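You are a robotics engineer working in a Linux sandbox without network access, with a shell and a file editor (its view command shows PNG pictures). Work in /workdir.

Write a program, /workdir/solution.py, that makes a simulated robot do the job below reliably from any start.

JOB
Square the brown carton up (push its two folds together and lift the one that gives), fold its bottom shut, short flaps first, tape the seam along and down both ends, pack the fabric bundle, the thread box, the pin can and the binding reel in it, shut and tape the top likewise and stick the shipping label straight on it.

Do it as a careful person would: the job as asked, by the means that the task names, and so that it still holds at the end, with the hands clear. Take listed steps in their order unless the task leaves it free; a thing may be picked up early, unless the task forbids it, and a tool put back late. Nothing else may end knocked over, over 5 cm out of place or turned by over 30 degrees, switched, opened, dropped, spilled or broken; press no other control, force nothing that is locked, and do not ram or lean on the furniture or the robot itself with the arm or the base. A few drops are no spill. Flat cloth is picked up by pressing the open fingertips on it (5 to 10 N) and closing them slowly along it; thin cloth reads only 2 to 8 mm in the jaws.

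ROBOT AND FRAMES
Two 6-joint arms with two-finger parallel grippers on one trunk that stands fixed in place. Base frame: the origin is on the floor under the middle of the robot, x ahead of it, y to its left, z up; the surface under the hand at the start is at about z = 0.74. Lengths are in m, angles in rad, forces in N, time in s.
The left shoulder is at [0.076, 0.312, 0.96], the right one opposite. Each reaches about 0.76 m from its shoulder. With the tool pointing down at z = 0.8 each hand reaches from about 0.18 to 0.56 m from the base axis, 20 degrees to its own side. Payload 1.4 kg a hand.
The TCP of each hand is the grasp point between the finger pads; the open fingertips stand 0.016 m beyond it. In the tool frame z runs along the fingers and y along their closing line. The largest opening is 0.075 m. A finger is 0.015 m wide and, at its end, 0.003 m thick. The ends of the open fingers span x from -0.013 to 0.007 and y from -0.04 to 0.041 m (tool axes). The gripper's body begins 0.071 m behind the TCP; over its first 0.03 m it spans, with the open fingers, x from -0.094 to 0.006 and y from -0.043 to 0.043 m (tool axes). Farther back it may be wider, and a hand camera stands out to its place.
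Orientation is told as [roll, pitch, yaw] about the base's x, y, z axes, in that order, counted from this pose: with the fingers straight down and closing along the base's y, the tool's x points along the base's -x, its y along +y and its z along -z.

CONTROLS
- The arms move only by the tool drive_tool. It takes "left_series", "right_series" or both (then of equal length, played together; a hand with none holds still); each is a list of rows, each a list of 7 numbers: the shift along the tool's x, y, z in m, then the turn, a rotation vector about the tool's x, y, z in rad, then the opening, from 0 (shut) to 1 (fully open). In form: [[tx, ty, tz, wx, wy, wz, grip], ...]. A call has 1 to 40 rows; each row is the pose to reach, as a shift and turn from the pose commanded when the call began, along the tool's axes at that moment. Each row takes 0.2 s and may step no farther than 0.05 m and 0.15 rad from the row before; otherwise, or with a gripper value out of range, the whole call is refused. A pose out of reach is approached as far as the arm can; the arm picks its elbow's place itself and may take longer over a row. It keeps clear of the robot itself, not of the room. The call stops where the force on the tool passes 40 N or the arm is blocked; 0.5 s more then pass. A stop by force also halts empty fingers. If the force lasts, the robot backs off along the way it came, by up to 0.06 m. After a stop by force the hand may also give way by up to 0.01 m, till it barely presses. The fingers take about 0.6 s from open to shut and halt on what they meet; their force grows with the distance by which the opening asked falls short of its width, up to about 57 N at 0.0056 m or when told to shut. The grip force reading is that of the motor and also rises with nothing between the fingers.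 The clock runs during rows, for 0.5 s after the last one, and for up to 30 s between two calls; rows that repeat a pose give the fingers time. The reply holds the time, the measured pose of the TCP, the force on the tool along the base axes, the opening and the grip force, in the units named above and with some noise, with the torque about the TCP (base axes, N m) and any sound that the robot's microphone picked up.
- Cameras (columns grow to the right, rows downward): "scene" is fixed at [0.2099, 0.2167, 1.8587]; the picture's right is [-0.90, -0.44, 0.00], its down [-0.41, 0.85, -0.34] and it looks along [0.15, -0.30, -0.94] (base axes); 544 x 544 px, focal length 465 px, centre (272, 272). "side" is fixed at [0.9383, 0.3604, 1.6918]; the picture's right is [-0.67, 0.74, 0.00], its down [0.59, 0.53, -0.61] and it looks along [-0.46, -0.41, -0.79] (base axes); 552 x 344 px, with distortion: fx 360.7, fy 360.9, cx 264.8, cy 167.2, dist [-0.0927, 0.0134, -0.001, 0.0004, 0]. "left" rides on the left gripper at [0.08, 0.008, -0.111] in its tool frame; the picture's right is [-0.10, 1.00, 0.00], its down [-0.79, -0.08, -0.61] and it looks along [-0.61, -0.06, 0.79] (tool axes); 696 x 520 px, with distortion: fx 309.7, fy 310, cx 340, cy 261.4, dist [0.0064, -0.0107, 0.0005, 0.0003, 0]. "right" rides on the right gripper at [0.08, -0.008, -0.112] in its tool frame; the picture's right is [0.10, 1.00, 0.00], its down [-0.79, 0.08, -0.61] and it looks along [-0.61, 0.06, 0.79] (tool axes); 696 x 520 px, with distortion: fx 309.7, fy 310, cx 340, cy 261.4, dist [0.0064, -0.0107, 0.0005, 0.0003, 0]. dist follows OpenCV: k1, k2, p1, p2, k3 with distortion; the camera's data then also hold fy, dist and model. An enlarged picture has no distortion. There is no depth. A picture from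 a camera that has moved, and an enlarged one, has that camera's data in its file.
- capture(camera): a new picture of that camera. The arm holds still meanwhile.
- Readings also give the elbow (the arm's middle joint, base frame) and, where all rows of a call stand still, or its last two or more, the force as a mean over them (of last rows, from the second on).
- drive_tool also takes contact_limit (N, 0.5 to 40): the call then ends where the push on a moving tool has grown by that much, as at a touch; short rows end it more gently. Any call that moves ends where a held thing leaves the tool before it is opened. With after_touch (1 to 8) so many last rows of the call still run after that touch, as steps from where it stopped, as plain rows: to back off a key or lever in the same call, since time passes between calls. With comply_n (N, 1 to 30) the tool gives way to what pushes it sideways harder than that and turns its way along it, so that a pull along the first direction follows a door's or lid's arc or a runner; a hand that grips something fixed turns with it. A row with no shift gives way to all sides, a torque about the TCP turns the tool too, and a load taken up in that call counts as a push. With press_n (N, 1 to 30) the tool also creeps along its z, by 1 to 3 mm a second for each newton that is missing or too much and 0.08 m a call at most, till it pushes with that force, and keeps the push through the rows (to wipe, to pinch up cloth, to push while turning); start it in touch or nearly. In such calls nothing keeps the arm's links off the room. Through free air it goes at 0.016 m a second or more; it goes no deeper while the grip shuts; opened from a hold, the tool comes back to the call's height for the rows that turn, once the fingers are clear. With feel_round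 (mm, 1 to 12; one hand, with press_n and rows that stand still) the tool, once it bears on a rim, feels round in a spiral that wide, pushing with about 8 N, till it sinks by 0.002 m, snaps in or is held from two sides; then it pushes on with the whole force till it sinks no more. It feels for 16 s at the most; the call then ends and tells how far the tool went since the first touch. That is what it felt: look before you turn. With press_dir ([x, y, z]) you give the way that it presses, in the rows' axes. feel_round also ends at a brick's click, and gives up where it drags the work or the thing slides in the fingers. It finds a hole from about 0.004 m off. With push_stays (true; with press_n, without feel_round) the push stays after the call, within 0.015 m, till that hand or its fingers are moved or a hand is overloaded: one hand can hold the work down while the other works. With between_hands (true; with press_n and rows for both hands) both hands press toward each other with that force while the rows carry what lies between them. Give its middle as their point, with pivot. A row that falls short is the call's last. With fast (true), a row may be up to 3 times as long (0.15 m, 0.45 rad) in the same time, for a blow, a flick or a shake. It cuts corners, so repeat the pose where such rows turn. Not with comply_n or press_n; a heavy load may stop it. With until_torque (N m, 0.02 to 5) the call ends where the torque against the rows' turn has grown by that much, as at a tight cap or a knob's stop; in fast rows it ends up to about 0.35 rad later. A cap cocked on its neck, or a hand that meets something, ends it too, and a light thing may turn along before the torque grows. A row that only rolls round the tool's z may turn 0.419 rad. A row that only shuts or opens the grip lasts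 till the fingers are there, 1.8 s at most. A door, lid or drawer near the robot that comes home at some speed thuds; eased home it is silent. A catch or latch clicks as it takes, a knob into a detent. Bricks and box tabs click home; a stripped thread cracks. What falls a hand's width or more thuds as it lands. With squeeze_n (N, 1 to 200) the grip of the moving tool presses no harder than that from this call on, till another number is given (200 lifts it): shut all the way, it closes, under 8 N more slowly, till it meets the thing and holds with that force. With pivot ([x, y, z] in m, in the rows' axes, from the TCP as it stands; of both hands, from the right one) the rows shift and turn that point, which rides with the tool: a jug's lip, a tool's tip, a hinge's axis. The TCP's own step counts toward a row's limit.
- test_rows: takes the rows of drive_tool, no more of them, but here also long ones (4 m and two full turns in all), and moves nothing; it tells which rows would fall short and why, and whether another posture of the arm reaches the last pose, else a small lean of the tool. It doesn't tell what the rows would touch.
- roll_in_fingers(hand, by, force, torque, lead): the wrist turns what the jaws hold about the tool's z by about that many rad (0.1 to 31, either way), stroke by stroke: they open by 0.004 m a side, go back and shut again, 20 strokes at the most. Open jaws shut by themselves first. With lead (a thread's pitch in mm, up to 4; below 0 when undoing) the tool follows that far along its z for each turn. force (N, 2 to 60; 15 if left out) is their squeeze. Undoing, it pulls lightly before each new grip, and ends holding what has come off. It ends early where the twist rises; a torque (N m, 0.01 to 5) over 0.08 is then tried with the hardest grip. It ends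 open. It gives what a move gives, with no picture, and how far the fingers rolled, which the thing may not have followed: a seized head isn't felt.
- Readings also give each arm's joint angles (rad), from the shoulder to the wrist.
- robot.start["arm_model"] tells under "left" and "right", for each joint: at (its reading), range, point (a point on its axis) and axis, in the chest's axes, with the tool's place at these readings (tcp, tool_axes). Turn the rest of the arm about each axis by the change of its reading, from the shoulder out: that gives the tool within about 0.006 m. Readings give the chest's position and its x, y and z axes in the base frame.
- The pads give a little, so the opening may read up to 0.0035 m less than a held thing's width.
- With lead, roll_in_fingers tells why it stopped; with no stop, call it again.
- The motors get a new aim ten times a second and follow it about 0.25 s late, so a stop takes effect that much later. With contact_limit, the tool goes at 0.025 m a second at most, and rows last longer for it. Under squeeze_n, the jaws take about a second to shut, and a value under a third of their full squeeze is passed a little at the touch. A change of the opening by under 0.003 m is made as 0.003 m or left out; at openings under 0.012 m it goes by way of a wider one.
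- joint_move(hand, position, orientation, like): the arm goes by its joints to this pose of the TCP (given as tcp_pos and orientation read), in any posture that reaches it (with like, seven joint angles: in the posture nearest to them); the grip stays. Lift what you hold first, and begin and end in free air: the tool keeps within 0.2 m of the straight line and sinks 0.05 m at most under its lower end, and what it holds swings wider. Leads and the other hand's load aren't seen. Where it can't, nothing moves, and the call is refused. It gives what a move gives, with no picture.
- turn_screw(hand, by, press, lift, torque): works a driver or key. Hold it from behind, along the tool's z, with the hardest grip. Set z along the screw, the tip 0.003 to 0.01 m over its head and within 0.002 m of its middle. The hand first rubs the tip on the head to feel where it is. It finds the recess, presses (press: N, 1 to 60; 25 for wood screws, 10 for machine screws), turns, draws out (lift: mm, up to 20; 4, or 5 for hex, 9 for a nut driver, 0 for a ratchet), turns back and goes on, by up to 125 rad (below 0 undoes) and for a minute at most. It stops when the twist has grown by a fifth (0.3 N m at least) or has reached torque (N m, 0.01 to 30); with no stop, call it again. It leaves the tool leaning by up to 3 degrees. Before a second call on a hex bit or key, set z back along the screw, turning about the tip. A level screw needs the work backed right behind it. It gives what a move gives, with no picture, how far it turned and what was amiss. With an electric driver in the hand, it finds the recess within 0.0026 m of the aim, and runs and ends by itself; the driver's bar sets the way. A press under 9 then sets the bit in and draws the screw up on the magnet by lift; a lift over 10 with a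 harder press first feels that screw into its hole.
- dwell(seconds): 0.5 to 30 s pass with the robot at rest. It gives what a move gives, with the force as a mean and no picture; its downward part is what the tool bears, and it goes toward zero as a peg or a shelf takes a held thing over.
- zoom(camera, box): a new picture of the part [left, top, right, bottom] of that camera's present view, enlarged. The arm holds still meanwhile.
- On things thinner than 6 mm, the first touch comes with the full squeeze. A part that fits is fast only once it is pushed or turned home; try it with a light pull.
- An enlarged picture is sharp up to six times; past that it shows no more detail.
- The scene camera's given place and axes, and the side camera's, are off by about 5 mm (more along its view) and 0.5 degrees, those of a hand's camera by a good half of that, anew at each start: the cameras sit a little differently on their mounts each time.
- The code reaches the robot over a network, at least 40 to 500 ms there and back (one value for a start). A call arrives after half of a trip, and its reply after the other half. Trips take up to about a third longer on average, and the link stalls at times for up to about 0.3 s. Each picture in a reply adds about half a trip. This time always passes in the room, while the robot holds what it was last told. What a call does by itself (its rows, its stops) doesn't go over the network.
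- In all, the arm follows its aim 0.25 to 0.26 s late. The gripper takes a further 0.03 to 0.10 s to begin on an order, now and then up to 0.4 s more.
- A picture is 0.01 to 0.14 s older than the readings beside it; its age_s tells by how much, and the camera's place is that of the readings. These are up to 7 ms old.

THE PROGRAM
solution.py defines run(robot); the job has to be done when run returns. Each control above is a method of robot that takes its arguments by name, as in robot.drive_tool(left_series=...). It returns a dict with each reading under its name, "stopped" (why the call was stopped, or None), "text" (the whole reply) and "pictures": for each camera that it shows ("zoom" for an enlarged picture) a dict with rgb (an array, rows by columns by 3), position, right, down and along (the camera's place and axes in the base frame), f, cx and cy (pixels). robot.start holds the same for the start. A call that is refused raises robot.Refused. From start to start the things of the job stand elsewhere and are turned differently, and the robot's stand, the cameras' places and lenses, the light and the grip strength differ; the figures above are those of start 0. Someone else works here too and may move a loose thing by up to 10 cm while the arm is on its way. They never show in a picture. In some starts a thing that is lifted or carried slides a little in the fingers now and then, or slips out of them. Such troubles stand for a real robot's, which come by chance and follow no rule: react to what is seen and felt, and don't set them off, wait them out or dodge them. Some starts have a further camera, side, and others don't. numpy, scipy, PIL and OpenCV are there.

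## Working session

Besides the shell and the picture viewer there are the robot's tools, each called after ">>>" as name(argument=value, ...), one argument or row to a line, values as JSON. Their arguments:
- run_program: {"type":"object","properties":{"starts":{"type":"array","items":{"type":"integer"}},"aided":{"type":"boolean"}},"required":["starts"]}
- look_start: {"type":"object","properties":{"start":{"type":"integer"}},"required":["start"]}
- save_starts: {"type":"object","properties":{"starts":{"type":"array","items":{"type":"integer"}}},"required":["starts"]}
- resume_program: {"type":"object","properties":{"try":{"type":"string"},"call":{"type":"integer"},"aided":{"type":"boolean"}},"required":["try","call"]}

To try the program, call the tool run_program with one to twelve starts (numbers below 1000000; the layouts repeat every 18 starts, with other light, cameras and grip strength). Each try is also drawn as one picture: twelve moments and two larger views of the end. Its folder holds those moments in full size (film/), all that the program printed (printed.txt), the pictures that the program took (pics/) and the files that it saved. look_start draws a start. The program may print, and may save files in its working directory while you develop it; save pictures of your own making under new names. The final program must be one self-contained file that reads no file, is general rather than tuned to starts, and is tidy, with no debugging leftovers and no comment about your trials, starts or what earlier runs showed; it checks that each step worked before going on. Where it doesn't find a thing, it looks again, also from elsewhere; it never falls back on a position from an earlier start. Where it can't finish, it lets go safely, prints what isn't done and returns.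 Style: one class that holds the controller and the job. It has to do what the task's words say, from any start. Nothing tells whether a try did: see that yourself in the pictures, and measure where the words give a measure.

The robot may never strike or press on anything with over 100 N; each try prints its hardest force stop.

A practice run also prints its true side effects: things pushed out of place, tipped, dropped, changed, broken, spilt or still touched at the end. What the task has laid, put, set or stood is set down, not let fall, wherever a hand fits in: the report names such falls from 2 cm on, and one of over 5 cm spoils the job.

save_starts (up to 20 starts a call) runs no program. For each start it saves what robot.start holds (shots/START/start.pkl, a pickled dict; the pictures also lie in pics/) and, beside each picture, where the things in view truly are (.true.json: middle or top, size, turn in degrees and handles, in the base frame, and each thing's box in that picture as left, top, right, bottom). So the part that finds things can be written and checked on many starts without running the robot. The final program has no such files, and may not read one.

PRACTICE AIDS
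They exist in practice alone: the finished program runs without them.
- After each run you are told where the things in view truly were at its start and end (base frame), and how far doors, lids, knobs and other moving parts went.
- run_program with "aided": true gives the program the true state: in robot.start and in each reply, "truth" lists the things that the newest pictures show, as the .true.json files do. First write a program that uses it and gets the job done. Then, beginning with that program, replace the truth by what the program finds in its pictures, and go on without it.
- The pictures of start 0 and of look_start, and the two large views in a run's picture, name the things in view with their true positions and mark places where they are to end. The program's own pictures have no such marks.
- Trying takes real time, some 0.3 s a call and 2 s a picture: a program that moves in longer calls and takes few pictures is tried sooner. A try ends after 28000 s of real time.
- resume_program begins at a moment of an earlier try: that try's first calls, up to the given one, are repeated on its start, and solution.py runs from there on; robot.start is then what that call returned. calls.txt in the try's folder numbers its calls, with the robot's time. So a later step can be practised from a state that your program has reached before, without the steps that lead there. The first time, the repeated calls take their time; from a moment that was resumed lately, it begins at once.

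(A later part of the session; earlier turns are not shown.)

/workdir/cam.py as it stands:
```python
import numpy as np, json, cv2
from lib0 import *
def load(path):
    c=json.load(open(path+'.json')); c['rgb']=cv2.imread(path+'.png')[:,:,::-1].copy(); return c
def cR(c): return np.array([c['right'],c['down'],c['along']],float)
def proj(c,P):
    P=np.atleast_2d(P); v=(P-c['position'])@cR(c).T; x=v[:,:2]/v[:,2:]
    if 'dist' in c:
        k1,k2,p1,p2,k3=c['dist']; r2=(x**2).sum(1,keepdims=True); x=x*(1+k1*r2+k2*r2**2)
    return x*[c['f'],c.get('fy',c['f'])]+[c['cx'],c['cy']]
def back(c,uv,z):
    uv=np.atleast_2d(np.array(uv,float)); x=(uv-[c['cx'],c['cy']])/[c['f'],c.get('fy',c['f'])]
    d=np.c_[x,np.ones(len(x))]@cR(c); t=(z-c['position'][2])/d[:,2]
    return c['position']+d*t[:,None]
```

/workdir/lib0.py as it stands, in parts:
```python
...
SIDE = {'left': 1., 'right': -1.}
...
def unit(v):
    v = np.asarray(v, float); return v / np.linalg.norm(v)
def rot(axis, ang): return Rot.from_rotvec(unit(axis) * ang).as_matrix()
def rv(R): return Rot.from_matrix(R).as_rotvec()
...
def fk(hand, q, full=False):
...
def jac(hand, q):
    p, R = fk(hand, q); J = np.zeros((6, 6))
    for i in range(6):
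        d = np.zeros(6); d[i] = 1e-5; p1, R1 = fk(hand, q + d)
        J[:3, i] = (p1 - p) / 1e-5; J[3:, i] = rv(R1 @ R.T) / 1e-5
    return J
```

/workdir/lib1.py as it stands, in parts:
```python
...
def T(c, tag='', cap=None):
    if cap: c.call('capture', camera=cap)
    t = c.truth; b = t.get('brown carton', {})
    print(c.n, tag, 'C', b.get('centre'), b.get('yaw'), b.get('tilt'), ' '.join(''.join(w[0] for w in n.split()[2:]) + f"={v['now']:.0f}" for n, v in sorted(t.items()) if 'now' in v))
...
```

>>> run_program(
  starts=[9,3,7],
  aided=true,
)

```text
start 9: the program ran to its end; ended at 87 s after 48 calls; force stops 0; side effects: none; picture: runs/060_start9/film.png
truly, at the start (base frame, m): brown carton middle [0.456, 0.074, 0.742], turned -90.0 degrees; fabric bundle middle [0.356, 0.354, 0.756], turned -99.0 degrees; brown carton inside top [0.418, 0.074, 0.821], turned -90.0 degrees; thread box middle [0.44, 0.332, 0.755], turned 73.0 degrees; pin can middle [0.331, -0.262, 0.753], turned -1.0 degrees; binding reel middle [0.333, -0.344, 0.757], turned -143.0 degrees; shipping label middle [0.543, 0.277, 0.815], turned -90.0 degrees; brown carton back bottom flap middle [0.374, -0.082, 0.751], turned to 0.0 degrees (shut 90.0, open 0.0); brown carton back wall middle [0.457, -0.082, 0.751], turned to 178.0 degrees (shut 90.0, open 0.0); brown carton front bottom flap middle [0.373, 0.074, 0.742], turned to 0.0 degrees (shut 90.0, open 0.0); brown carton left bottom flap middle [0.376, 0.097, 0.748], turned to 0.0 degrees (shut 90.0, open 0.0); brown carton back top flap middle [0.541, -0.081, 0.751], turned to 0.0 degrees (shut 90.0, open 0.0); brown carton left wall middle [0.456, 0.098, 0.748], turned to 2.0 degrees (shut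 90.0, open 0.0); brown carton front top flap middle [0.539, 0.075, 0.742], turned to 0.0 degrees (shut 90.0, open 0.0); brown carton left top flap middle [0.535, 0.098, 0.748], turned to 0.0 degrees (shut 90.0, open 0.0); red tape gun middle [0.588, -0.299, 0.769], turned 10.0 degrees
truly, at the end (base frame, m): brown carton middle [0.456, 0.074, 0.742], turned -90.0 degrees; fabric bundle middle [0.356, 0.354, 0.756], turned -99.0 degrees; brown carton inside top [0.418, 0.074, 0.821], turned -90.0 degrees; thread box middle [0.44, 0.332, 0.755], turned 73.0 degrees; pin can middle [0.331, -0.262, 0.753], turned -1.0 degrees; binding reel middle [0.333, -0.344, 0.757], turned -143.0 degrees; shipping label middle [0.543, 0.277, 0.815], turned -90.0 degrees
truly, parts that move: brown carton back bottom flap turns from 90 (shut) to 0 (open) degrees: 0 at the start, 0 to 0 on the way, 0 at the end; brown carton back wall turns from 90 (shut) to 0 (open) degrees: 178 at the start, 178 to 178 on the way, 178 at the end; brown carton front bottom flap turns from 90 (shut) to 0 (open) degrees: 0 at the start, 0 to 0 on the way, 0 at the end; brown carton left bottom flap turns from 90 (shut) to 0 (open) degrees: 0 at the start, 0 to 0 on the way, 0 at the end; brown carton back top flap turns from 90 (shut) to 0 (open) degrees: 0 at the start, 0 to 0 on the way, 0 at the end; brown carton left wall turns from 90 (shut) to 0 (open) degrees: 2 at the start, 2 to 2 on the way, 2 at the end; brown carton front top flap turns from 90 (shut) to 0 (open) degrees: 0 at the start, 0 to 0 on the way, 0 at the end; brown carton left top flap turns from 90 (shut) to 0 (open) degrees: 0 at the start, 0 to 0 on the way, 0 at the end

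start 3: the program ran to its end; ended at 70 s after 48 calls; force stops 0; side effects: none; picture: runs/060_start3/film.png
truly, at the start (base frame, m): brown carton middle [0.545, -0.106, 0.742], turned -126.0 degrees; fabric bundle middle [0.432, 0.191, 0.756], turned -159.0 degrees; brown carton inside top [0.514, -0.084, 0.821], turned -126.0 degrees; thread box middle [0.42, 0.054, 0.755], turned -120.0 degrees; pin can middle [0.344, -0.315, 0.753], turned -68.0 degrees; binding reel middle [0.292, -0.455, 0.757], turned 132.0 degrees; shipping label middle [0.659, 0.099, 0.815], turned -133.0 degrees; brown carton back bottom flap middle [0.386, -0.183, 0.751], turned to 0.0 degrees (shut 90.0, open 0.0); brown carton back wall middle [0.453, -0.232, 0.751], turned to 178.0 degrees (shut 90.0, open 0.0); brown carton front bottom flap middle [0.477, -0.057, 0.742], turned to 0.0 degrees (shut 90.0, open 0.0); brown carton left bottom flap middle [0.494, -0.04, 0.748], turned to 0.0 degrees (shut 90.0, open 0.0); brown carton back top flap middle [0.52, -0.281, 0.751], turned to 0.0 degrees (shut 90.0, open 0.0); brown carton left wall middle [0.558, -0.087, 0.748], turned to 2.0 degrees (shut 90.0, open 0.0); brown carton front top flap middle [0.612, -0.155, 0.742], turned to 0.0 degrees (shut 90.0, open 0.0); brown carton left top flap middle [0.623, -0.133, 0.748], turned to 0.0 degrees (shut 90.0, open 0.0)
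truly, at the end (base frame, m): brown carton middle [0.545, -0.106, 0.742], turned -126.0 degrees; fabric bundle middle [0.432, 0.191, 0.756], turned -159.0 degrees; brown carton inside top [0.514, -0.084, 0.821], turned -126.0 degrees; thread box middle [0.42, 0.054, 0.755], turned -120.0 degrees; pin can middle [0.344, -0.315, 0.753], turned -68.0 degrees; binding reel middle [0.292, -0.455, 0.757], turned 132.0 degrees; shipping label middle [0.659, 0.099, 0.815], turned -133.0 degrees; red tape gun middle [0.508, -0.516, 0.769], turned 3.0 degrees
truly, parts that move: brown carton back bottom flap turns from 90 (shut) to 0 (open) degrees: 0 at the start, 0 to 0 on the way, 0 at the end; brown carton back wall turns from 90 (shut) to 0 (open) degrees: 178 at the start, 178 to 178 on the way, 178 at the end; brown carton front bottom flap turns from 90 (shut) to 0 (open) degrees: 0 at the start, 0 to 0 on the way, 0 at the end; brown carton left bottom flap turns from 90 (shut) to 0 (open) degrees: 0 at the start, 0 to 0 on the way, 0 at the end; brown carton back top flap turns from 90 (shut) to 0 (open) degrees: 0 at the start, 0 to 0 on the way, 0 at the end; brown carton left wall turns from 90 (shut) to 0 (open) degrees: 2 at the start, 2 to 2 on the way, 2 at the end; brown carton front top flap turns from 90 (shut) to 0 (open) degrees: 0 at the start, 0 to 0 on the way, 0 at the end; brown carton left top flap turns from 90 (shut) to 0 (open) degrees: 0 at the start, 0 to 0 on the way, 0 at the end

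start 7: the program ran to its end; ended at 75 s after 48 calls; force stops 0; side effects: none; picture: runs/060_start7/film.png
truly, at the start (base frame, m): brown carton middle [0.461, 0.269, 0.742], turned -78.0 degrees; fabric bundle middle [0.33, 0.446, 0.756], turned -74.0 degrees; brown carton inside top [0.425, 0.262, 0.821], turned -78.0 degrees; thread box middle [0.419, 0.462, 0.755], turned -84.0 degrees; pin can middle [0.412, -0.06, 0.753], turned 99.0 degrees; binding reel middle [0.416, -0.18, 0.757], turned -67.0 degrees; shipping label middle [0.507, 0.485, 0.815], turned -78.0 degrees; brown carton back bottom flap middle [0.411, 0.1, 0.751], turned to 0.0 degrees (shut 90.0, open 0.0); brown carton right bottom flap middle [0.419, 0.077, 0.744], turned to -0.0 degrees (shut 90.0, open 0.0); brown carton left bottom flap middle [0.379, 0.276, 0.748], turned to 0.0 degrees (shut 90.0, open 0.0); brown carton front bottom flap middle [0.38, 0.252, 0.742], turned to 0.0 degrees (shut 90.0, open 0.0); brown carton left wall middle [0.457, 0.292, 0.748], turned to 2.0 degrees (shut 90.0, open 0.0); brown carton back wall middle [0.493, 0.116, 0.751], turned to 178.0 degrees (shut 90.0, open 0.0); brown carton left top flap middle [0.535, 0.308, 0.748], turned to 0.0 degrees (shut 90.0, open 0.0); label feeder middle [0.533, 0.49, 0.777], turned -78.0 degrees; brown carton front top flap middle [0.543, 0.286, 0.742], turned to 0.0 degrees (shut 90.0, open 0.0)
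truly, at the end (base frame, m): brown carton middle [0.461, 0.269, 0.742], turned -78.0 degrees; fabric bundle middle [0.33, 0.446, 0.756], turned -74.0 degrees; brown carton inside top [0.425, 0.262, 0.821], turned -78.0 degrees; thread box middle [0.419, 0.462, 0.755], turned -84.0 degrees; pin can middle [0.412, -0.06, 0.753], turned 99.0 degrees; binding reel middle [0.416, -0.18, 0.757], turned -67.0 degrees; shipping label middle [0.507, 0.485, 0.815], turned -78.0 degrees; brown carton left bottom flap middle [0.379, 0.276, 0.748], turned to 0.0 degrees (shut 90.0, open 0.0); label feeder middle [0.533, 0.49, 0.777], turned -78.0 degrees; brown carton front bottom flap middle [0.38, 0.252, 0.742], turned to 0.0 degrees (shut 90.0, open 0.0); brown carton left wall middle [0.457, 0.292, 0.748], turned to 2.0 degrees (shut 90.0, open 0.0)
truly, parts that move: brown carton back bottom flap turns from 90 (shut) to 0 (open) degrees: 0 at the start, 0 to 0 on the way, 0 at the end; brown carton right bottom flap turns from 90 (shut) to 0 (open) degrees: -0 at the start, -0 to -0 on the way, -0 at the end; brown carton left bottom flap turns from 90 (shut) to 0 (open) degrees: 0 at the start, 0 to 0 on the way, 0 at the end; brown carton front bottom flap turns from 90 (shut) to 0 (open) degrees: 0 at the start, 0 to 0 on the way, 0 at the end; brown carton left wall turns from 90 (shut) to 0 (open) degrees: 2 at the start, 2 to 2 on the way, 2 at the end; brown carton back wall turns from 90 (shut) to 0 (open) degrees: 178 at the start, 178 to 178 on the way, 178 at the end; brown carton left top flap turns from 90 (shut) to 0 (open) degrees: 0 at the start, 0 to 0 on the way, 0 at the end; brown carton front top flap turns from 90 (shut) to 0 (open) degrees: 0 at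 the start, 0 to 0 on the way, 0 at the end
```

```bash
cd /workdir && ls runs/060_start3/pics | grep png | tr '\n' ' '; python3 - <<'EOF'
import pickle,cv2,numpy as np
o=pickle.load(open('/workdir/runs/060_start3/cal.pkl','rb'))
print([a[1]['rgb'].shape for a in o[:4]], o[0][1].keys(), o[3][1].keys())
ims=[cv2.resize(o[i][1]['rgb'],(400,400 if i<3 else 299),interpolation=cv2.INTER_AREA) for i in (0,1,2,3,5,7,13,15,17)]
cv2.imwrite('/workdir/v/m.png',np.vstack([np.hstack(ims[i:i+3]) for i in (0,3,6)])[:,:,::-1])
EOF
```

```text
000_left.png 000_right.png 000_scene.png 000_side.png 002_scene.png 003_scene.png 004_zoom.png 005_zoom.png 006_zoom.png 009_left.png 011_left.png 014_left.png 016_left.png 019_left.png 021_left.png 024_left.png 026_left.png 028_left.png 031_left.png 035_right.png 038_right.png 040_right.png 043_right.png 045_right.png 047_right.png 050_right.png 052_right.png 055_right.png 057_right.png [(544, 544, 3), (544, 544, 3), (544, 544, 3), (520, 696, 3)] dict_keys(['position', 'right', 'down', 'along', 'f', 'cx', 'cy', 'age_s', 'rgb']) dict_keys(['position', 'right', 'down', 'along', 'f', 'cx', 'cy', 'fy', 'dist', 'model', 'age_s', 'rgb'])
```

View /workdir/v/m.png

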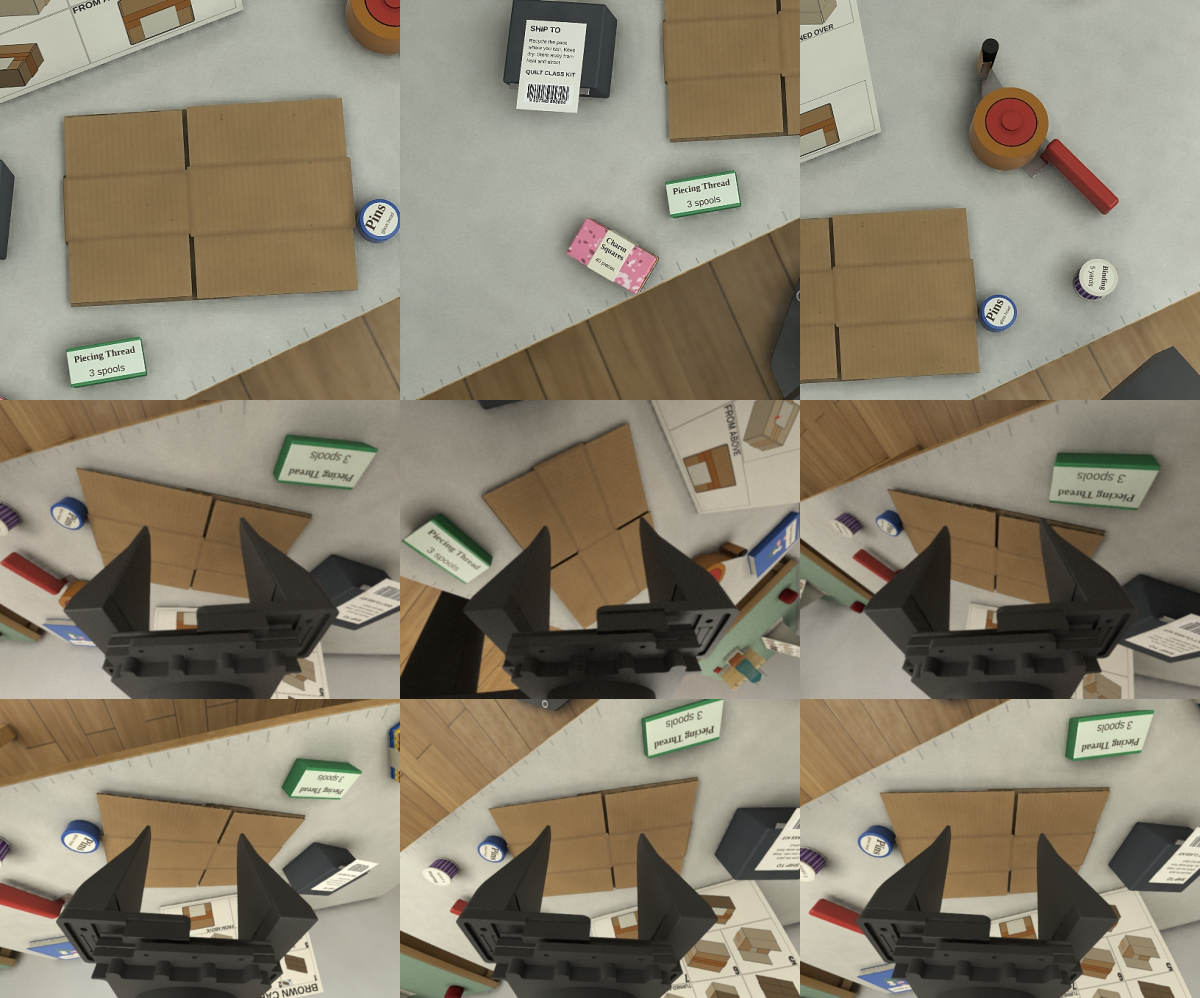

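```bash
cd /workdir && cat > cal.py <<'EOF'
import pickle,cv2,sys,itertools
from lib0 import *
from scipy.optimize import least_squares
from scipy.ndimage import map_coordinates
TH=.0035
def boxes(skew,up=(0,0,0,0),dn=(0,0,0,0)):
    # frame: x across (far +), y along (left +), z up ; walls: near,left,far,right
    d=np.array([np.sin(skew),-np.cos(skew),0])*.078; l=Y*.1015
    c=[-d-l,-d+l,d+l,d-l]; out=[]
    for i in range(4):
        a,b=c[i],c[(i+1)%4]; t=unit(b-a); n=np.cross(Z,t); h=.0435-.0035*(i%2); L=np.linalg.norm(b-a)/2; m=(a+b)/2+n*TH/2
        out.append((m,t*L,Z*h,n*TH/2))
        for sg,an in ((1,up[i]),(-1,dn[i])):
            u=sg*Z*np.cos(an)-n*np.sin(an); out.append((m+sg*Z*h+u*.0392,t*(L-.003),u*.0392,np.cross(u,t)*TH/2))
    return np.array(out)
CORN=np.array([(1,*s) for s in itertools.product((-1,1),repeat=3)])
EP,ED=[],[]
for ax,n in ((1,16),(2,8)):
    for s1,s2 in itertools.product((-1,1),repeat=2):
        for t in np.linspace(-.9,.9,n):
            v=[1,s1,s1,s2]; v[ax]=t; EP.append(v); ED.append(np.eye(4)[ax])
EP,ED=np.array(EP),np.array(ED)
def proj(c,P):
    v=(P-c['p'])@c['A'].T; x=v[...,:2]/v[...,2:]
    if 'dist' in c: r2=(x**2).sum(-1,keepdims=True); x=x*(1+c['dist'][0]*r2+c['dist'][1]*r2**2)
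    return x*[c['f'],c.get('fy',c['f'])]+[c['cx']-.5,c['cy']-.5]
def moved(c,x): return {**c,'p':c['p']+x[:3],'A':c['A']@Rot.from_rotvec(x[3:]).as_matrix().T}
def fit(c,B,show=None):
    im=cv2.GaussianBlur(c['rgb'].astype(np.float32),(0,0),.8); f=np.clip((im[...,0]-im[...,2])/(im.sum(2)+20),0,.3); V=im.mean(2); x=np.zeros(6)
    for r in (30,20,12,6,3,3):
        k=moved(c,x); M=np.zeros(f.shape,np.uint8)
        for q in proj(k,CORN@B): cv2.fillConvexPoly(M,cv2.convexHull(np.int32(q*16)),1,shift=4)
        P=(EP@B).reshape(-1,3); u=proj(k,P); t=proj(k,P+(ED@B).reshape(-1,3)*.01)-u; n=t[:,::-1]*[1,-1]/np.linalg.norm(t,axis=1)[:,None]
        at=lambda I,u,o=1,cv=0: map_coordinates(I,[u[...,1],u[...,0]],order=o,cval=cv)
        a,b=at(M,u+1.5*n,0,1),at(M,u-1.5*n,0,1); ok=a!=b; n=n*np.where(a>b,-1,1)[:,None]; P,u,n=P[ok],u[ok],n[ok]
        s=np.arange(-r,r+.1,.25); U=u[:,None]+s[None,:,None]*n[:,None]; N=n[:,None]
        g=at(f,U-N*2)-at(f,U+N*2); g*=(at(V,U+N*5)>110); 
        if r<4: g=(g>.05)*(at(im[...,2],U+N*.7)-at(im[...,2],U-N*.7))/200
        j=g.argmax(1); ok=g.max(1)>.08; T=U[np.arange(len(j)),j][ok]; P,n=P[ok],n[ok]
        R=least_squares(lambda x:np.r_[((proj(moved(c,x),P)-T)*n).sum(1),x/[.02,.02,.02,.1,.1,.1]*(.3 if r<10 else 5)],x,loss='soft_l1',f_scale=max(r/8,.5),x_scale=.01); x=R.x
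    return x,np.median(abs(R.fun)),len(T)
res={}
for st in (9,3,7):
    o=pickle.load(open(f'runs/060_start{st}/cal.pkl','rb'))
    tr={t['name']:t for a in o for t in a[2]}; C=np.array(tr['brown carton']['centre']); e=unit((np.array(tr['brown carton left wall']['centre'])-tr['brown carton back wall']['centre'])*[1,1,0])
    Rc=np.column_stack([Z,e,np.cross(Z,e)]); B=boxes(np.radians(2))@Rc.T; C[2]=.74175; B[:,0]+=C-B[0,0]
    for h,c,_,q in o[:1]+o[3:]:
        c={**c,'p':np.array(c['position']),'A':np.array([c['right'],c['down'],c['along']])}; x,r,n=fit(c,B)
        if q is None: print(st,'scene',(x[:3]*1000).round(),np.degrees(x[3:]).round(1),r.round(2),n); continue
        p,R=q[2]; dp=x[:3]+np.cross(x[3:],p-c['p']); dq=np.linalg.solve(jac(h,q[0]),np.r_[dp,x[3:]])
        print(st,h[0],'q',q[0].round(1),'dp',(dp*1000).round().astype(int),'dr tool',np.degrees(R.T@x[3:]).round(1),'dq',np.degrees(dq).round(1),r.round(2),n)
        res.setdefault((st,h),[]).append((q,dp,x[3:],r,n))
pickle.dump(res,open('v/calres.pkl','wb'))
EOF
time python3 cal.py
```

```text
9 scene [  6.   5. -11.] [ 0.   0.2 -0.4] 0.27 158
9 l q [ 0.4  0.9  0.8  1.3  1.5 -1.9] dp [ 0  2 -1] dr tool [-0.2 -1.7  3.3] dq [-0.9 -0.5  1.   0.1 -1.8 -4.2] 0.48 157
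9 l q [0.6 0.4 1.7 0.9 1.4 0.3] dp [ 1  4 -2] dr tool [1.8 0.5 3.3] dq [-1.   0.1  0.5 -0.4 -2.  -4.3] 0.35 127
9 l q [ 0.5  0.7  1.2  1.2  1.5 -1. ] dp [ 0  0 -2] dr tool [ 1.4 -1.7  3.5] dq [-0.6 -0.2  0.6 -0.1 -2.2 -4.1] 0.31 116
9 l q [0.8 0.4 1.5 1.2 1.6 0.8] dp [0 2 0] dr tool [0.7 1.6 3.2] dq [-0.7  0.6 -0.6  0.5 -1.7 -3.9] 0.19 93
9 l q [ 0.6  0.6  1.2  1.4  1.6 -0.5] dp [-1 -1 -3] dr tool [ 1.7 -1.   3.5] dq [-0.3 -0.5  1.2 -0.8 -2.  -3.8] 0.26 162
9 l q [ 0.4  0.6  1.3  1.1  1.6 -1.3] dp [-2 -1 -4] dr tool [ 0.8 -1.9  3.4] dq [-0.6 -0.7  1.7 -0.7 -2.2 -4. ] 0.28 134
9 l q [ 0.4  0.5  1.5  1.   1.5 -1.2] dp [-1  0 -3] dr tool [ 1.  -1.8  3.5] dq [-0.6 -0.5  1.2 -0.3 -2.1 -4.2] 0.22 102
9 l q [0.8 0.5 1.6 0.9 1.6 1.5] dp [ 0  3 -1] dr tool [-0.7  1.2  3.4] dq [-0.7  0.8 -1.   1.  -1.3 -4.1] 0.2 82
9 l q [0.5 0.1 2.  0.7 1.4 0.1] dp [-1  2 -3] dr tool [2.  0.1 3.6] dq [-0.8 -0.   1.  -1.  -2.2 -4.3] 0.29 157
9 l q [0.6 0.5 1.6 1.  1.5 0.1] dp [1 3 0] dr tool [2.  0.3 3.3] dq [-0.9  0.1  0.1 -0.1 -2.  -4.2] 0.34 138
9 r q [ 0.4  0.   2.1  0.7  1.5 -0.6] dp [ 6 -3 -5] dr tool [-0.2  1.  -2.6] dq [-0.3  1.9 -0.8 -0.2  0.4 -2.9] 0.21 64
9 r q [ 0.6  0.2  2.   0.8  1.6 -0.3] dp [ 7 -2 -3] dr tool [ 0.2  1.4 -2.5] dq [-0.4  2.3 -2.1  1.1  0.5 -2.8] 0.15 74
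9 r q [0.7 0.5 1.5 1.1 1.5 0.8] dp [ 8 -7 -4] dr tool [ 1.8  0.2 -2.1] dq [-0.9  2.1 -2.4  1.8  1.1 -3.1] 0.21 92
9 r q [ 0.5  0.3  1.6  1.1  1.6 -0.8] dp [ 4  2 -4] dr tool [-0.7  1.2 -2.6] dq [ 0.5  2.  -1.7  0.9  0.5 -2.1] 0.21 78
9 r q [0.6 0.4 1.7 1.  1.3 0.8] dp [ 7 -7 -6] dr tool [ 1.7  0.1 -2. ] dq [-0.9  2.  -1.9  1.4  0.9 -3.2] 0.18 90
9 r q [ 0.4  1.   0.6  1.4  1.5 -1.9] dp [-4  4 -5] dr tool [-1.4  0.2 -2.3] dq [ 0.8  0.6 -0.1  0.7  0.8 -1.6] 0.14 79
9 r q [0.9 0.4 1.6 0.9 1.6 1.5] dp [ 7 -8 -6] dr tool [ 2.  -0.9 -2.5] dq [-1.1  1.7 -1.5  1.6  1.  -3.4] 0.16 78
9 r q [ 0.5  0.2  1.8  0.9  1.7 -1.3] dp [ 2  5 -6] dr tool [-1.1  0.8 -2.6] dq [ 0.9  1.9 -1.   0.5  0.8 -1.6] 0.23 82
9 r q [0.7 0.8 1.1 1.4 1.5 0.9] dp [ 9 -7 -4] dr tool [ 1.8 -0.1 -2.2] dq [-0.8  2.8 -3.9  2.5  1.2 -3.1] 0.23 104
9 r q [ 0.7 -0.1  2.2  0.6  1.9 -1. ] dp [ 4  3 -5] dr tool [-0.6  1.1 -3. ] dq [ 0.5  2.2 -0.8 -0.   0.8 -2.2] 0.13 88
3 scene [ 6. -7. -3.] [ 0.5 -0.   0.6] 0.3 183
3 l q [0.8 1.  0.7 1.3 1.5 0.5] dp [10  4 -6] dr tool [-3.1  0.5  1.9] dq [ -0.1   6.2 -10.9   6.6   2.5  -2.2] 0.14 67
3 l q [0.8 0.7 1.3 0.9 1.5 0.4] dp [ 8  2 -5] dr tool [-3.1  0.8  1.9] dq [ 0.2  3.1 -4.5  3.3  2.6 -1.8] 0.06 73
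3 l q [ 0.7  0.9  0.9  0.9  1.6 -1.7] dp [-4 -6 -8] dr tool [2.3 1.  2.2] dq [ 1.2  2.5 -3.3  2.9  1.9 -1.1] 0.23 76
3 l q [0.8 0.8 1.  1.2 1.5 0.5] dp [12  4 -5] dr tool [-3.3  0.6  1.7] dq [-0.3  4.4 -6.8  4.5  2.5 -2.2] 0.17 48
3 l q [0.6 0.7 1.3 0.9 1.2 0.2] dp [ 8  1 -6] dr tool [-2.7  1.2  1.4] dq [ 0.2  3.1 -4.5  3.2  2.4 -1.8] 0.14 49
3 l q [0.9 0.9 0.7 1.3 1.4 0.9] dp [11  5 -7] dr tool [-3.5 -0.8  1.6] dq [ -0.4   6.5 -11.2   7.2   2.7  -2.3] 0.17 62
3 l q [ 0.9  0.5  1.6  0.7  1.9 -0.5] dp [ 5 -2 -3] dr tool [-0.8  2.2  2.5] dq [ 0.5  2.7 -3.   2.   2.  -1.6] 0.17 66
3 l q [ 1.   0.5  1.6  0.7  2.  -0.3] dp [ 7 -1 -2] dr tool [-1.5  1.9  2.9] dq [ 0.2  2.6 -2.9  1.9  2.1 -2. ] 0.12 76
3 l q [ 1.   0.6  1.4  0.9  2.  -0.1] dp [ 7 -2  1] dr tool [-2.2  2.   2.7] dq [ 0.3  3.4 -5.   3.8  2.5 -1.5] 0.15 68
3 l q [0.7 0.7 1.2 1.1 1.4 0.1] dp [ 6 -2 -5] dr tool [-2.7  1.4  1.6] dq [ 0.8  3.3 -4.9  3.   2.8 -1.1] 0.08 57
3 r q [0.5 0.1 2.1 0.7 1.6 1. ] dp [-1 -7 -3] dr tool [ 1.   0.6 -0.1] dq [-1.1  0.3  0.3  0.5 -0.3 -1. ] 0.17 81
3 r q [ 0.2  0.1  2.   0.9  1.5 -0. ] dp [-1 -3 -1] dr tool [-0.3  1.   0.1] dq [-0.8  0.7 -0.5  0.9 -0.4 -0.7] 0.18 134
3 r q [0.5 0.5 1.3 1.2 1.6 1.4] dp [ 2 -5  0] dr tool [1.5 0.4 0.3] dq [-0.9  1.3 -1.9  2.1 -0.1 -0.6] 0.22 90
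3 r q [-0.1  0.   2.2  0.8  1.1  0.3] dp [ 0 -1 -1] dr tool [-0.2  0.9  0.5] dq [-0.4  1.  -0.7  0.8 -0.4 -0.4] 0.21 108
3 r q [0.4 0.4 1.6 1.  1.5 1.1] dp [ 0 -6  0] dr tool [1.2 0.7 0.4] dq [-0.9  0.8 -1.   1.7 -0.3 -0.6] 0.21 85
3 r q [0.5 0.4 1.6 1.  1.6 1.4] dp [ 0 -6 -1] dr tool [1.5 0.4 0.2] dq [-0.8  0.8 -1.1  1.8 -0.2 -0.6] 0.2 90
3 r q [0.5 0.1 1.9 0.9 1.6 1.3] dp [ 1 -6 -2] dr tool [1.7 0.2 0.4] dq [-0.9  1.  -1.   1.7 -0.  -0.6] 0.06 90
3 r q [ 0.3 -0.1  2.2  0.8  1.6  0.1] dp [-1 -4 -2] dr tool [-0.1  1.   0.1] dq [-0.9  0.6 -0.1  0.5 -0.4 -0.9] 0.25 109
3 r q [ 0.1  0.6  1.4  1.   1.6 -1.7] dp [-1 -1 -2] dr tool [-0.7 -1.   0.3] dq [-0.5  0.5 -0.6  1.  -0.9 -0.2] 0.27 133
3 r q [ 0.2  0.1  2.   1.   1.5 -0.2] dp [-1 -4 -1] dr tool [-0.4  0.8  0.4] dq [-1.   0.6 -0.3  0.6 -0.4 -0.7] 0.21 114
7 scene [16. -4. -5.] [0.5 0.2 0.3] 0.25 172
7 l q [0.3 0.5 1.4 1.4 1.7 0. ] dp [ 7  0 -2] dr tool [-0.3  1.9  3. ] dq [-0.   3.6 -4.1  2.5  0.2 -2.7] 0.24 132
7 l q [ 0.   0.3  1.9  1.   1.4 -0.3] dp [ 4 -4 -5] dr tool [0.4 2.1 2.5] dq [ 1.2  2.8 -2.3  1.4  0.3 -1.6] 0.25 128
7 l q [0.2 0.5 1.5 1.3 1.5 0.3] dp [ 7  0 -2] dr tool [-1.1  1.8  2.4] dq [ 0.2  3.8 -4.5  2.8  0.5 -2.4] 0.22 107
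7 l q [ 0.   0.6  1.3  1.2  1.5 -1.5] dp [-2 -7 -5] dr tool [2.1 0.3 2.7] dq [ 1.1  1.4 -0.9  1.6  0.1 -1.7] 0.28 146
7 l q [0.3 0.1 1.9 1.1 1.6 0.3] dp [ 5  2 -4] dr tool [-0.9  1.8  2.7] dq [-0.2  3.1 -2.1  1.   0.3 -2.9] 0.21 104
7 l q [0.4 0.5 1.5 1.3 1.7 0.3] dp [ 7  2 -2] dr tool [-0.9  1.7  2.8] dq [-0.3  3.4 -4.   2.4  0.4 -2.7] 0.28 111
7 l q [0.7 0.2 2.  0.8 1.8 1.8] dp [ 6  9 -8] dr tool [-2.  -1.4  3.2] dq [-1.5  2.3 -1.6  1.2  0.7 -4.2] 0.28 129
7 l q [ 0.   0.4  1.5  1.3  1.6 -1. ] dp [ 1 -6 -5] dr tool [1.4 1.1 3. ] dq [ 1.2  1.6 -0.8  1.   0.2 -1.7] 0.28 153
7 l q [-0.   0.5  1.4  1.1  1.5 -1.8] dp [-3 -7 -7] dr tool [ 2.1 -0.3  2.5] dq [ 1.   0.9  0.1  1.   0.4 -1.6] 0.24 145
7 l q [-0.1  0.5  1.5  1.1  1.4 -1.7] dp [-2 -8 -7] dr tool [ 2.2 -0.1  2.5] dq [ 1.1  1.1 -0.4  1.3  0.3 -1.6] 0.33 106
7 r q [ 0.8  0.5  1.5  0.9  1.6 -0.2] dp [ 3 -9 -2] dr tool [ 0.3  2.5 -3.2] dq [-0.4  1.2 -1.6  2.7  0.7 -3.5] 0.22 105
7 r q [0.9 0.8 1.  1.1 1.7 0. ] dp [ 2 -8  1] dr tool [ 1.3  2.8 -2.9] dq [-0.1  2.3 -4.2  4.8  1.2 -2.7] 0.23 124
7 r q [ 0.8  0.8  0.9  1.2  1.8 -0.9] dp [ 0 -4 -2] dr tool [-1.4  2.  -3.5] dq [ 0.1  1.6 -2.3  3.1  0.9 -3. ] 0.2 118
7 r q [ 1.   0.6  1.4  0.9  2.  -0.7] dp [ 4 -7 -2] dr tool [-0.7  2.3 -4.2] dq [-0.4  1.2 -1.3  2.4  0.7 -3.6] 0.27 132
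7 r q [0.9 0.8 1.2 0.7 1.4 1.5] dp [ 0 -8 -8] dr tool [ 3.1 -1.1 -2.8] dq [-0.1  1.7 -3.1  4.4  1.3 -3.4] 0.21 83
7 r q [1.  0.7 1.2 1.  1.8 0.1] dp [ 2 -8  1] dr tool [ 1.4  2.7 -3.3] dq [-0.1  1.8 -3.   4.1  1.1 -2.6] 0.43 126
7 r q [ 0.7  0.8  1.   1.1  1.4 -0.4] dp [ 2 -8 -1] dr tool [-0.1  2.8 -2.6] dq [-0.3  1.9 -3.4  4.1  1.  -3.1] 0.23 109
7 r q [ 0.8  0.7  1.5  0.5  1.8 -1.2] dp [ 1 -9 -6] dr tool [-1.8  1.6 -3.3] dq [-0.4  0.6  0.   1.6  0.7 -3.3] 0.25 73
7 r q [0.9 0.9 0.8 1.3 1.7 0.3] dp [ 3 -9 -1] dr tool [ 2.1  2.1 -2.9] dq [-0.2  2.6 -4.3  4.4  1.3 -2.9] 0.24 144
7 r q [ 1.   0.9  0.9  1.2  1.9 -0.5] dp [ 4 -8 -1] dr tool [-0.4  2.6 -3.7] dq [-0.4  1.9 -2.9  3.5  0.9 -3.2] 0.28 139
real	0m3.026s
user	0m3.033s
sys	0m0.152s
```

```bash
cd /workdir && cat > cal2.py <<'EOF'
import pickle
from lib0 import *
from scipy.optimize import least_squares
res=pickle.load(open('v/calres.pkl','rb'))
CP=np.array([.08,0,-.111])
def tg(h,q):
    def U(q):
        p,R,(sh,el,w4,w)=fk(h,q,True); return 9.81*(1.4*(sh[2]+el[2])/2+1.0*(el[2]+w4[2])/2+.45*w[2]*.8+.45*w4[2]*.2+.35*w[2]+.6*(w+R[:,2]*.07)[2])
    return -np.array([(U(q+d*1e-4)-U(q))/1e-4 for d in np.eye(6)])
D={k:[(q[0],tg(k[1],q[0]),np.sign(q[1]-q[0]),dp,dr) for q,dp,dr,r,n in v] for k,v in res.items()}
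def one(h,d,x,cs):
    o=[]
    for q,t,sg,dp,dr in d:
        p,R=fk(h,q); p1,R1=fk(h,q+x[:6]+np.r_[0,cs[0],cs[0],cs[1],cs[1],cs[1]]*t+cs[2]*sg*[1,0,0,0,1,1])
        o+=[(p1+R1@(CP+x[6:9])-p-R@CP-dp-np.cross(dr,R@CP))/.002,(rv(R1@R.T)+R@x[9:12]-dr)/.005]
    return np.concatenate(o)
PR=np.r_[.015,.015,.015,.04,.04,.05,[.003]*3,[.005]*3]
for free in (0,1):
    f=lambda x:np.concatenate([np.r_[one(k[1],d,x[3+12*i:15+12*i],x[:3]*free),x[3+12*i:15+12*i]/PR] for i,(k,d) in enumerate(D.items())])
    x=least_squares(f,np.zeros(75),x_scale=.01).x; print('cs',x[:3],'cost',(f(x)**2).sum())
    for i,(k,d) in enumerate(D.items()):
        y=x[3+12*i:15+12*i]; r=one(k[1],d,y,x[:3]*free).reshape(-1,6)
        print(k,np.degrees(y[:6]).round(1),(y[6:9]*1e3).round(),np.degrees(y[9:]).round(1),'rms',(r[:,:3].std()*2).round(1),(r[:,3:].std()*.286).round(2))
EOF
python3 cal2.py
```

```text
cs [0.3954 0.9662 1.087 ] cost 220.6125796632541
(9, 'left') [-0.8  0.   0.4  0.  -1.9 -4.2] [-1. -1.  0.] [ 0.  -0.3  0.1] rms 1.1 0.18
(9, 'right') [-0.2  1.1 -0.6  0.9  0.7 -2.6] [-6. -1.  1.] [ 0.1 -0.3 -0. ] rms 1.7 0.15
(3, 'left') [ 0.2  1.2 -1.4  2.3  2.1 -1.7] [-8. -1.  3.] [-0.3 -0.4  0. ] rms 1.8 0.15
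(3, 'right') [-0.7  0.5 -0.3  1.  -0.5 -0.5] [-1. -0.  0.] [ 0.3 -0.2 -0. ] rms 1.2 0.14
(7, 'left') [ 0.   1.6 -1.2  1.8  0.4 -2.6] [-7. -2.  2.] [ 0.  -0.2  0.1] rms 1.6 0.14
(7, 'right') [-0.3  1.1 -1.3  2.9  0.9 -3.1] [-1.  0. -1.] [ 0.3 -0.1 -0. ] rms 1.6 0.18
cs [-0.0006 -0.004  -0.0012] cost 209.46355672296835
(9, 'left') [-0.8  0.4  0.5  0.1 -1.8 -4.2] [-0. -1.  0.] [ 0.  -0.3  0.1] rms 1.1 0.18
(9, 'right') [-0.2  1.4 -0.5  0.9  0.7 -2.6] [-6. -1.  1.] [ 0.1 -0.3 -0. ] rms 1.5 0.17
(3, 'left') [ 0.2  1.7 -1.4  2.3  2.1 -1.7] [-8. -1.  2.] [-0.2 -0.4  0. ] rms 1.7 0.16
(3, 'right') [-0.7  0.8 -0.2  1.  -0.5 -0.6] [-1. -0.  0.] [ 0.2 -0.3 -0. ] rms 1.1 0.14
(7, 'left') [ 0.   1.9 -1.1  1.7  0.5 -2.6] [-7. -2.  1.] [ 0.  -0.3  0.1] rms 1.5 0.12
(7, 'right') [-0.3  1.5 -1.2  3.   0.9 -3.2] [-2.  1. -0.] [ 0.3 -0.1 -0. ] rms 1.5 0.16
```

```bash
cd /workdir && cat > cal3.py <<'EOF'
import pickle,cv2
from lib0 import *
for st in (9,3,7):
    o=pickle.load(open(f'runs/060_start{st}/cal.pkl','rb'))
    for h in SIDE:
        L=[a for a in o if a[0]==h]; V=np.max([a[1]['rgb'].max(2) for a in L],0); c=L[0][1]; p,R=L[0][3][2]
        A=np.array([c['right'],c['down'],c['along']])@R; cp=R.T@(np.array(c['position'])-p); out=[]
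        for y in (-.039,.039):
            v=A@(np.array([.007,y,.016])-cp); u=v[:2]/v[2]*c['f']+[c['cx'],c['cy']]
            i,j=np.nonzero(V<125); k=(abs(j-u[0])<30)&(abs(i-u[1])<30); i,j=i[k],j[k]; k=i<=i.min()+1
            out.append(((np.array([j[k].mean(),i.min()])-u)/c['f']*v[2]*1000).round(1))
        print(st,h,cp.round(3),A[2].round(2),round(c['f']),*out)
EOF
python3 cal3.py
```

```text
9 left [ 0.079  0.009 -0.112] [-0.61 -0.06  0.79] 310 [3.8 1.7] [2.6 1.8]
9 right [ 0.081 -0.009 -0.11 ] [-0.61  0.06  0.79] 310 [  6.  -13.8] [-3.1 -9.1]
3 left [ 0.081  0.008 -0.112] [-0.61 -0.06  0.79] 310 [-3.5 -4.7] [-13.   -8.8]
3 right [ 0.081 -0.008 -0.111] [-0.61  0.06  0.79] 310 [0.3 1.8] [-0.3  1.7]
7 left [ 0.08   0.008 -0.113] [-0.61 -0.06  0.79] 310 [-0.7 -0.6] [ 2.6 -0.8]
7 right [ 0.08  -0.007 -0.11 ] [-0.61  0.06  0.79] 310 [0.9 1.1] [-1.4  1. ]
```

```bash
cd /workdir
python3 - <<'EOF'
import pickle
from lib0 import *
for st in (9,3,7):
    o=pickle.load(open(f'runs/060_start{st}/cal.pkl','rb'))
    for h in SIDE:
        q=np.array([a[3][0] for a in o if a[0]==h]); qc=np.array([a[3][1] for a in o if a[0]==h])
        d=(qc[1:]-q[:-1]); e=(qc-q)[1:]; s=''
        for j in range(6):
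            a=e[d[:,j]>.04,j]*1e3; b=e[d[:,j]<-.04,j]*1e3; s+=f' | {a.mean():.0f}±{a.std():.0f} {b.mean():.0f}±{b.std():.0f}'
        print(st,h[0],s)
EOF
```

```text
9 l  | 4±2 -6±3 | 17±4 -12±4 | 4±5 -18±5 | 10±2 -6±2 | 6±1 -5±0 | 8±1 -10±2
9 r  | 5±3 -3±2 | 14±2 -14±3 | 11±5 -12±4 | 9±6 -8±2 | 9±2 -10±3 | 10±5 -8±2
3 l  | 5±1 -4±1 | 12±3 -13±3 | 7±8 -11±5 | 7±4 -8±5 | 8±2 -10±2 | 7±2 -7±3
3 r  | 4±2 -5±1 | 11±2 -9±2 | 6±3 -14±3 | 11±4 -5±3 | 7±1 -8±1 | 6±3 -10±3
7 l  | 6±2 -6±3 | 11±2 -14±2 | 11±3 -11±1 | 8±4 -9±4 | 7±2 -9±5 | 7±4 -8±1
7 r  | 3±3 -1±1 | 16±2 -18±2 | 12±4 -19±3 | 10±4 -8±8 | 8±3 -6±1 | 8±4 -7±1
```

```bash
cd /workdir
python3 - <<'EOF'
import pickle,cv2,numpy as np
from cam import *
rows=[]
for st in (9,3,7):
    o=pickle.load(open(f'/workdir/runs/060_start{st}/cal.pkl','rb')); tr={t['name']:t for a in o for t in a[2]}; r=[]
    for n,i,hf,z in (('binding reel',2,.05,.774),('pin can',2,.05,.766),('red tape gun',2,.17,.769),('shipping label',1,.1,.815),('fabric bundle',1,.07,.773)):
        if n not in tr: r.append(np.zeros((260,260,3),np.uint8)); continue
        t=tr[n]; G=rot(Z,np.radians(t['yaw'])); g=np.linspace(-hf,hf,260); U,V=np.meshgrid(g,-g); P=np.c_[U.ravel(),V.ravel(),0*U.ravel()]@G.T+[*t['centre'][:2],z]
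        uv=(proj(o[i][1],P)-.5).reshape(260,260,2).astype(np.float32); r.append(cv2.remap(o[i][1]['rgb'],uv[...,0],uv[...,1],cv2.INTER_CUBIC))
    rows.append(np.hstack(r))
cv2.imwrite('v/m.png',np.vstack(rows)[:,:,::-1])
EOF
```

```text
(no output)
```

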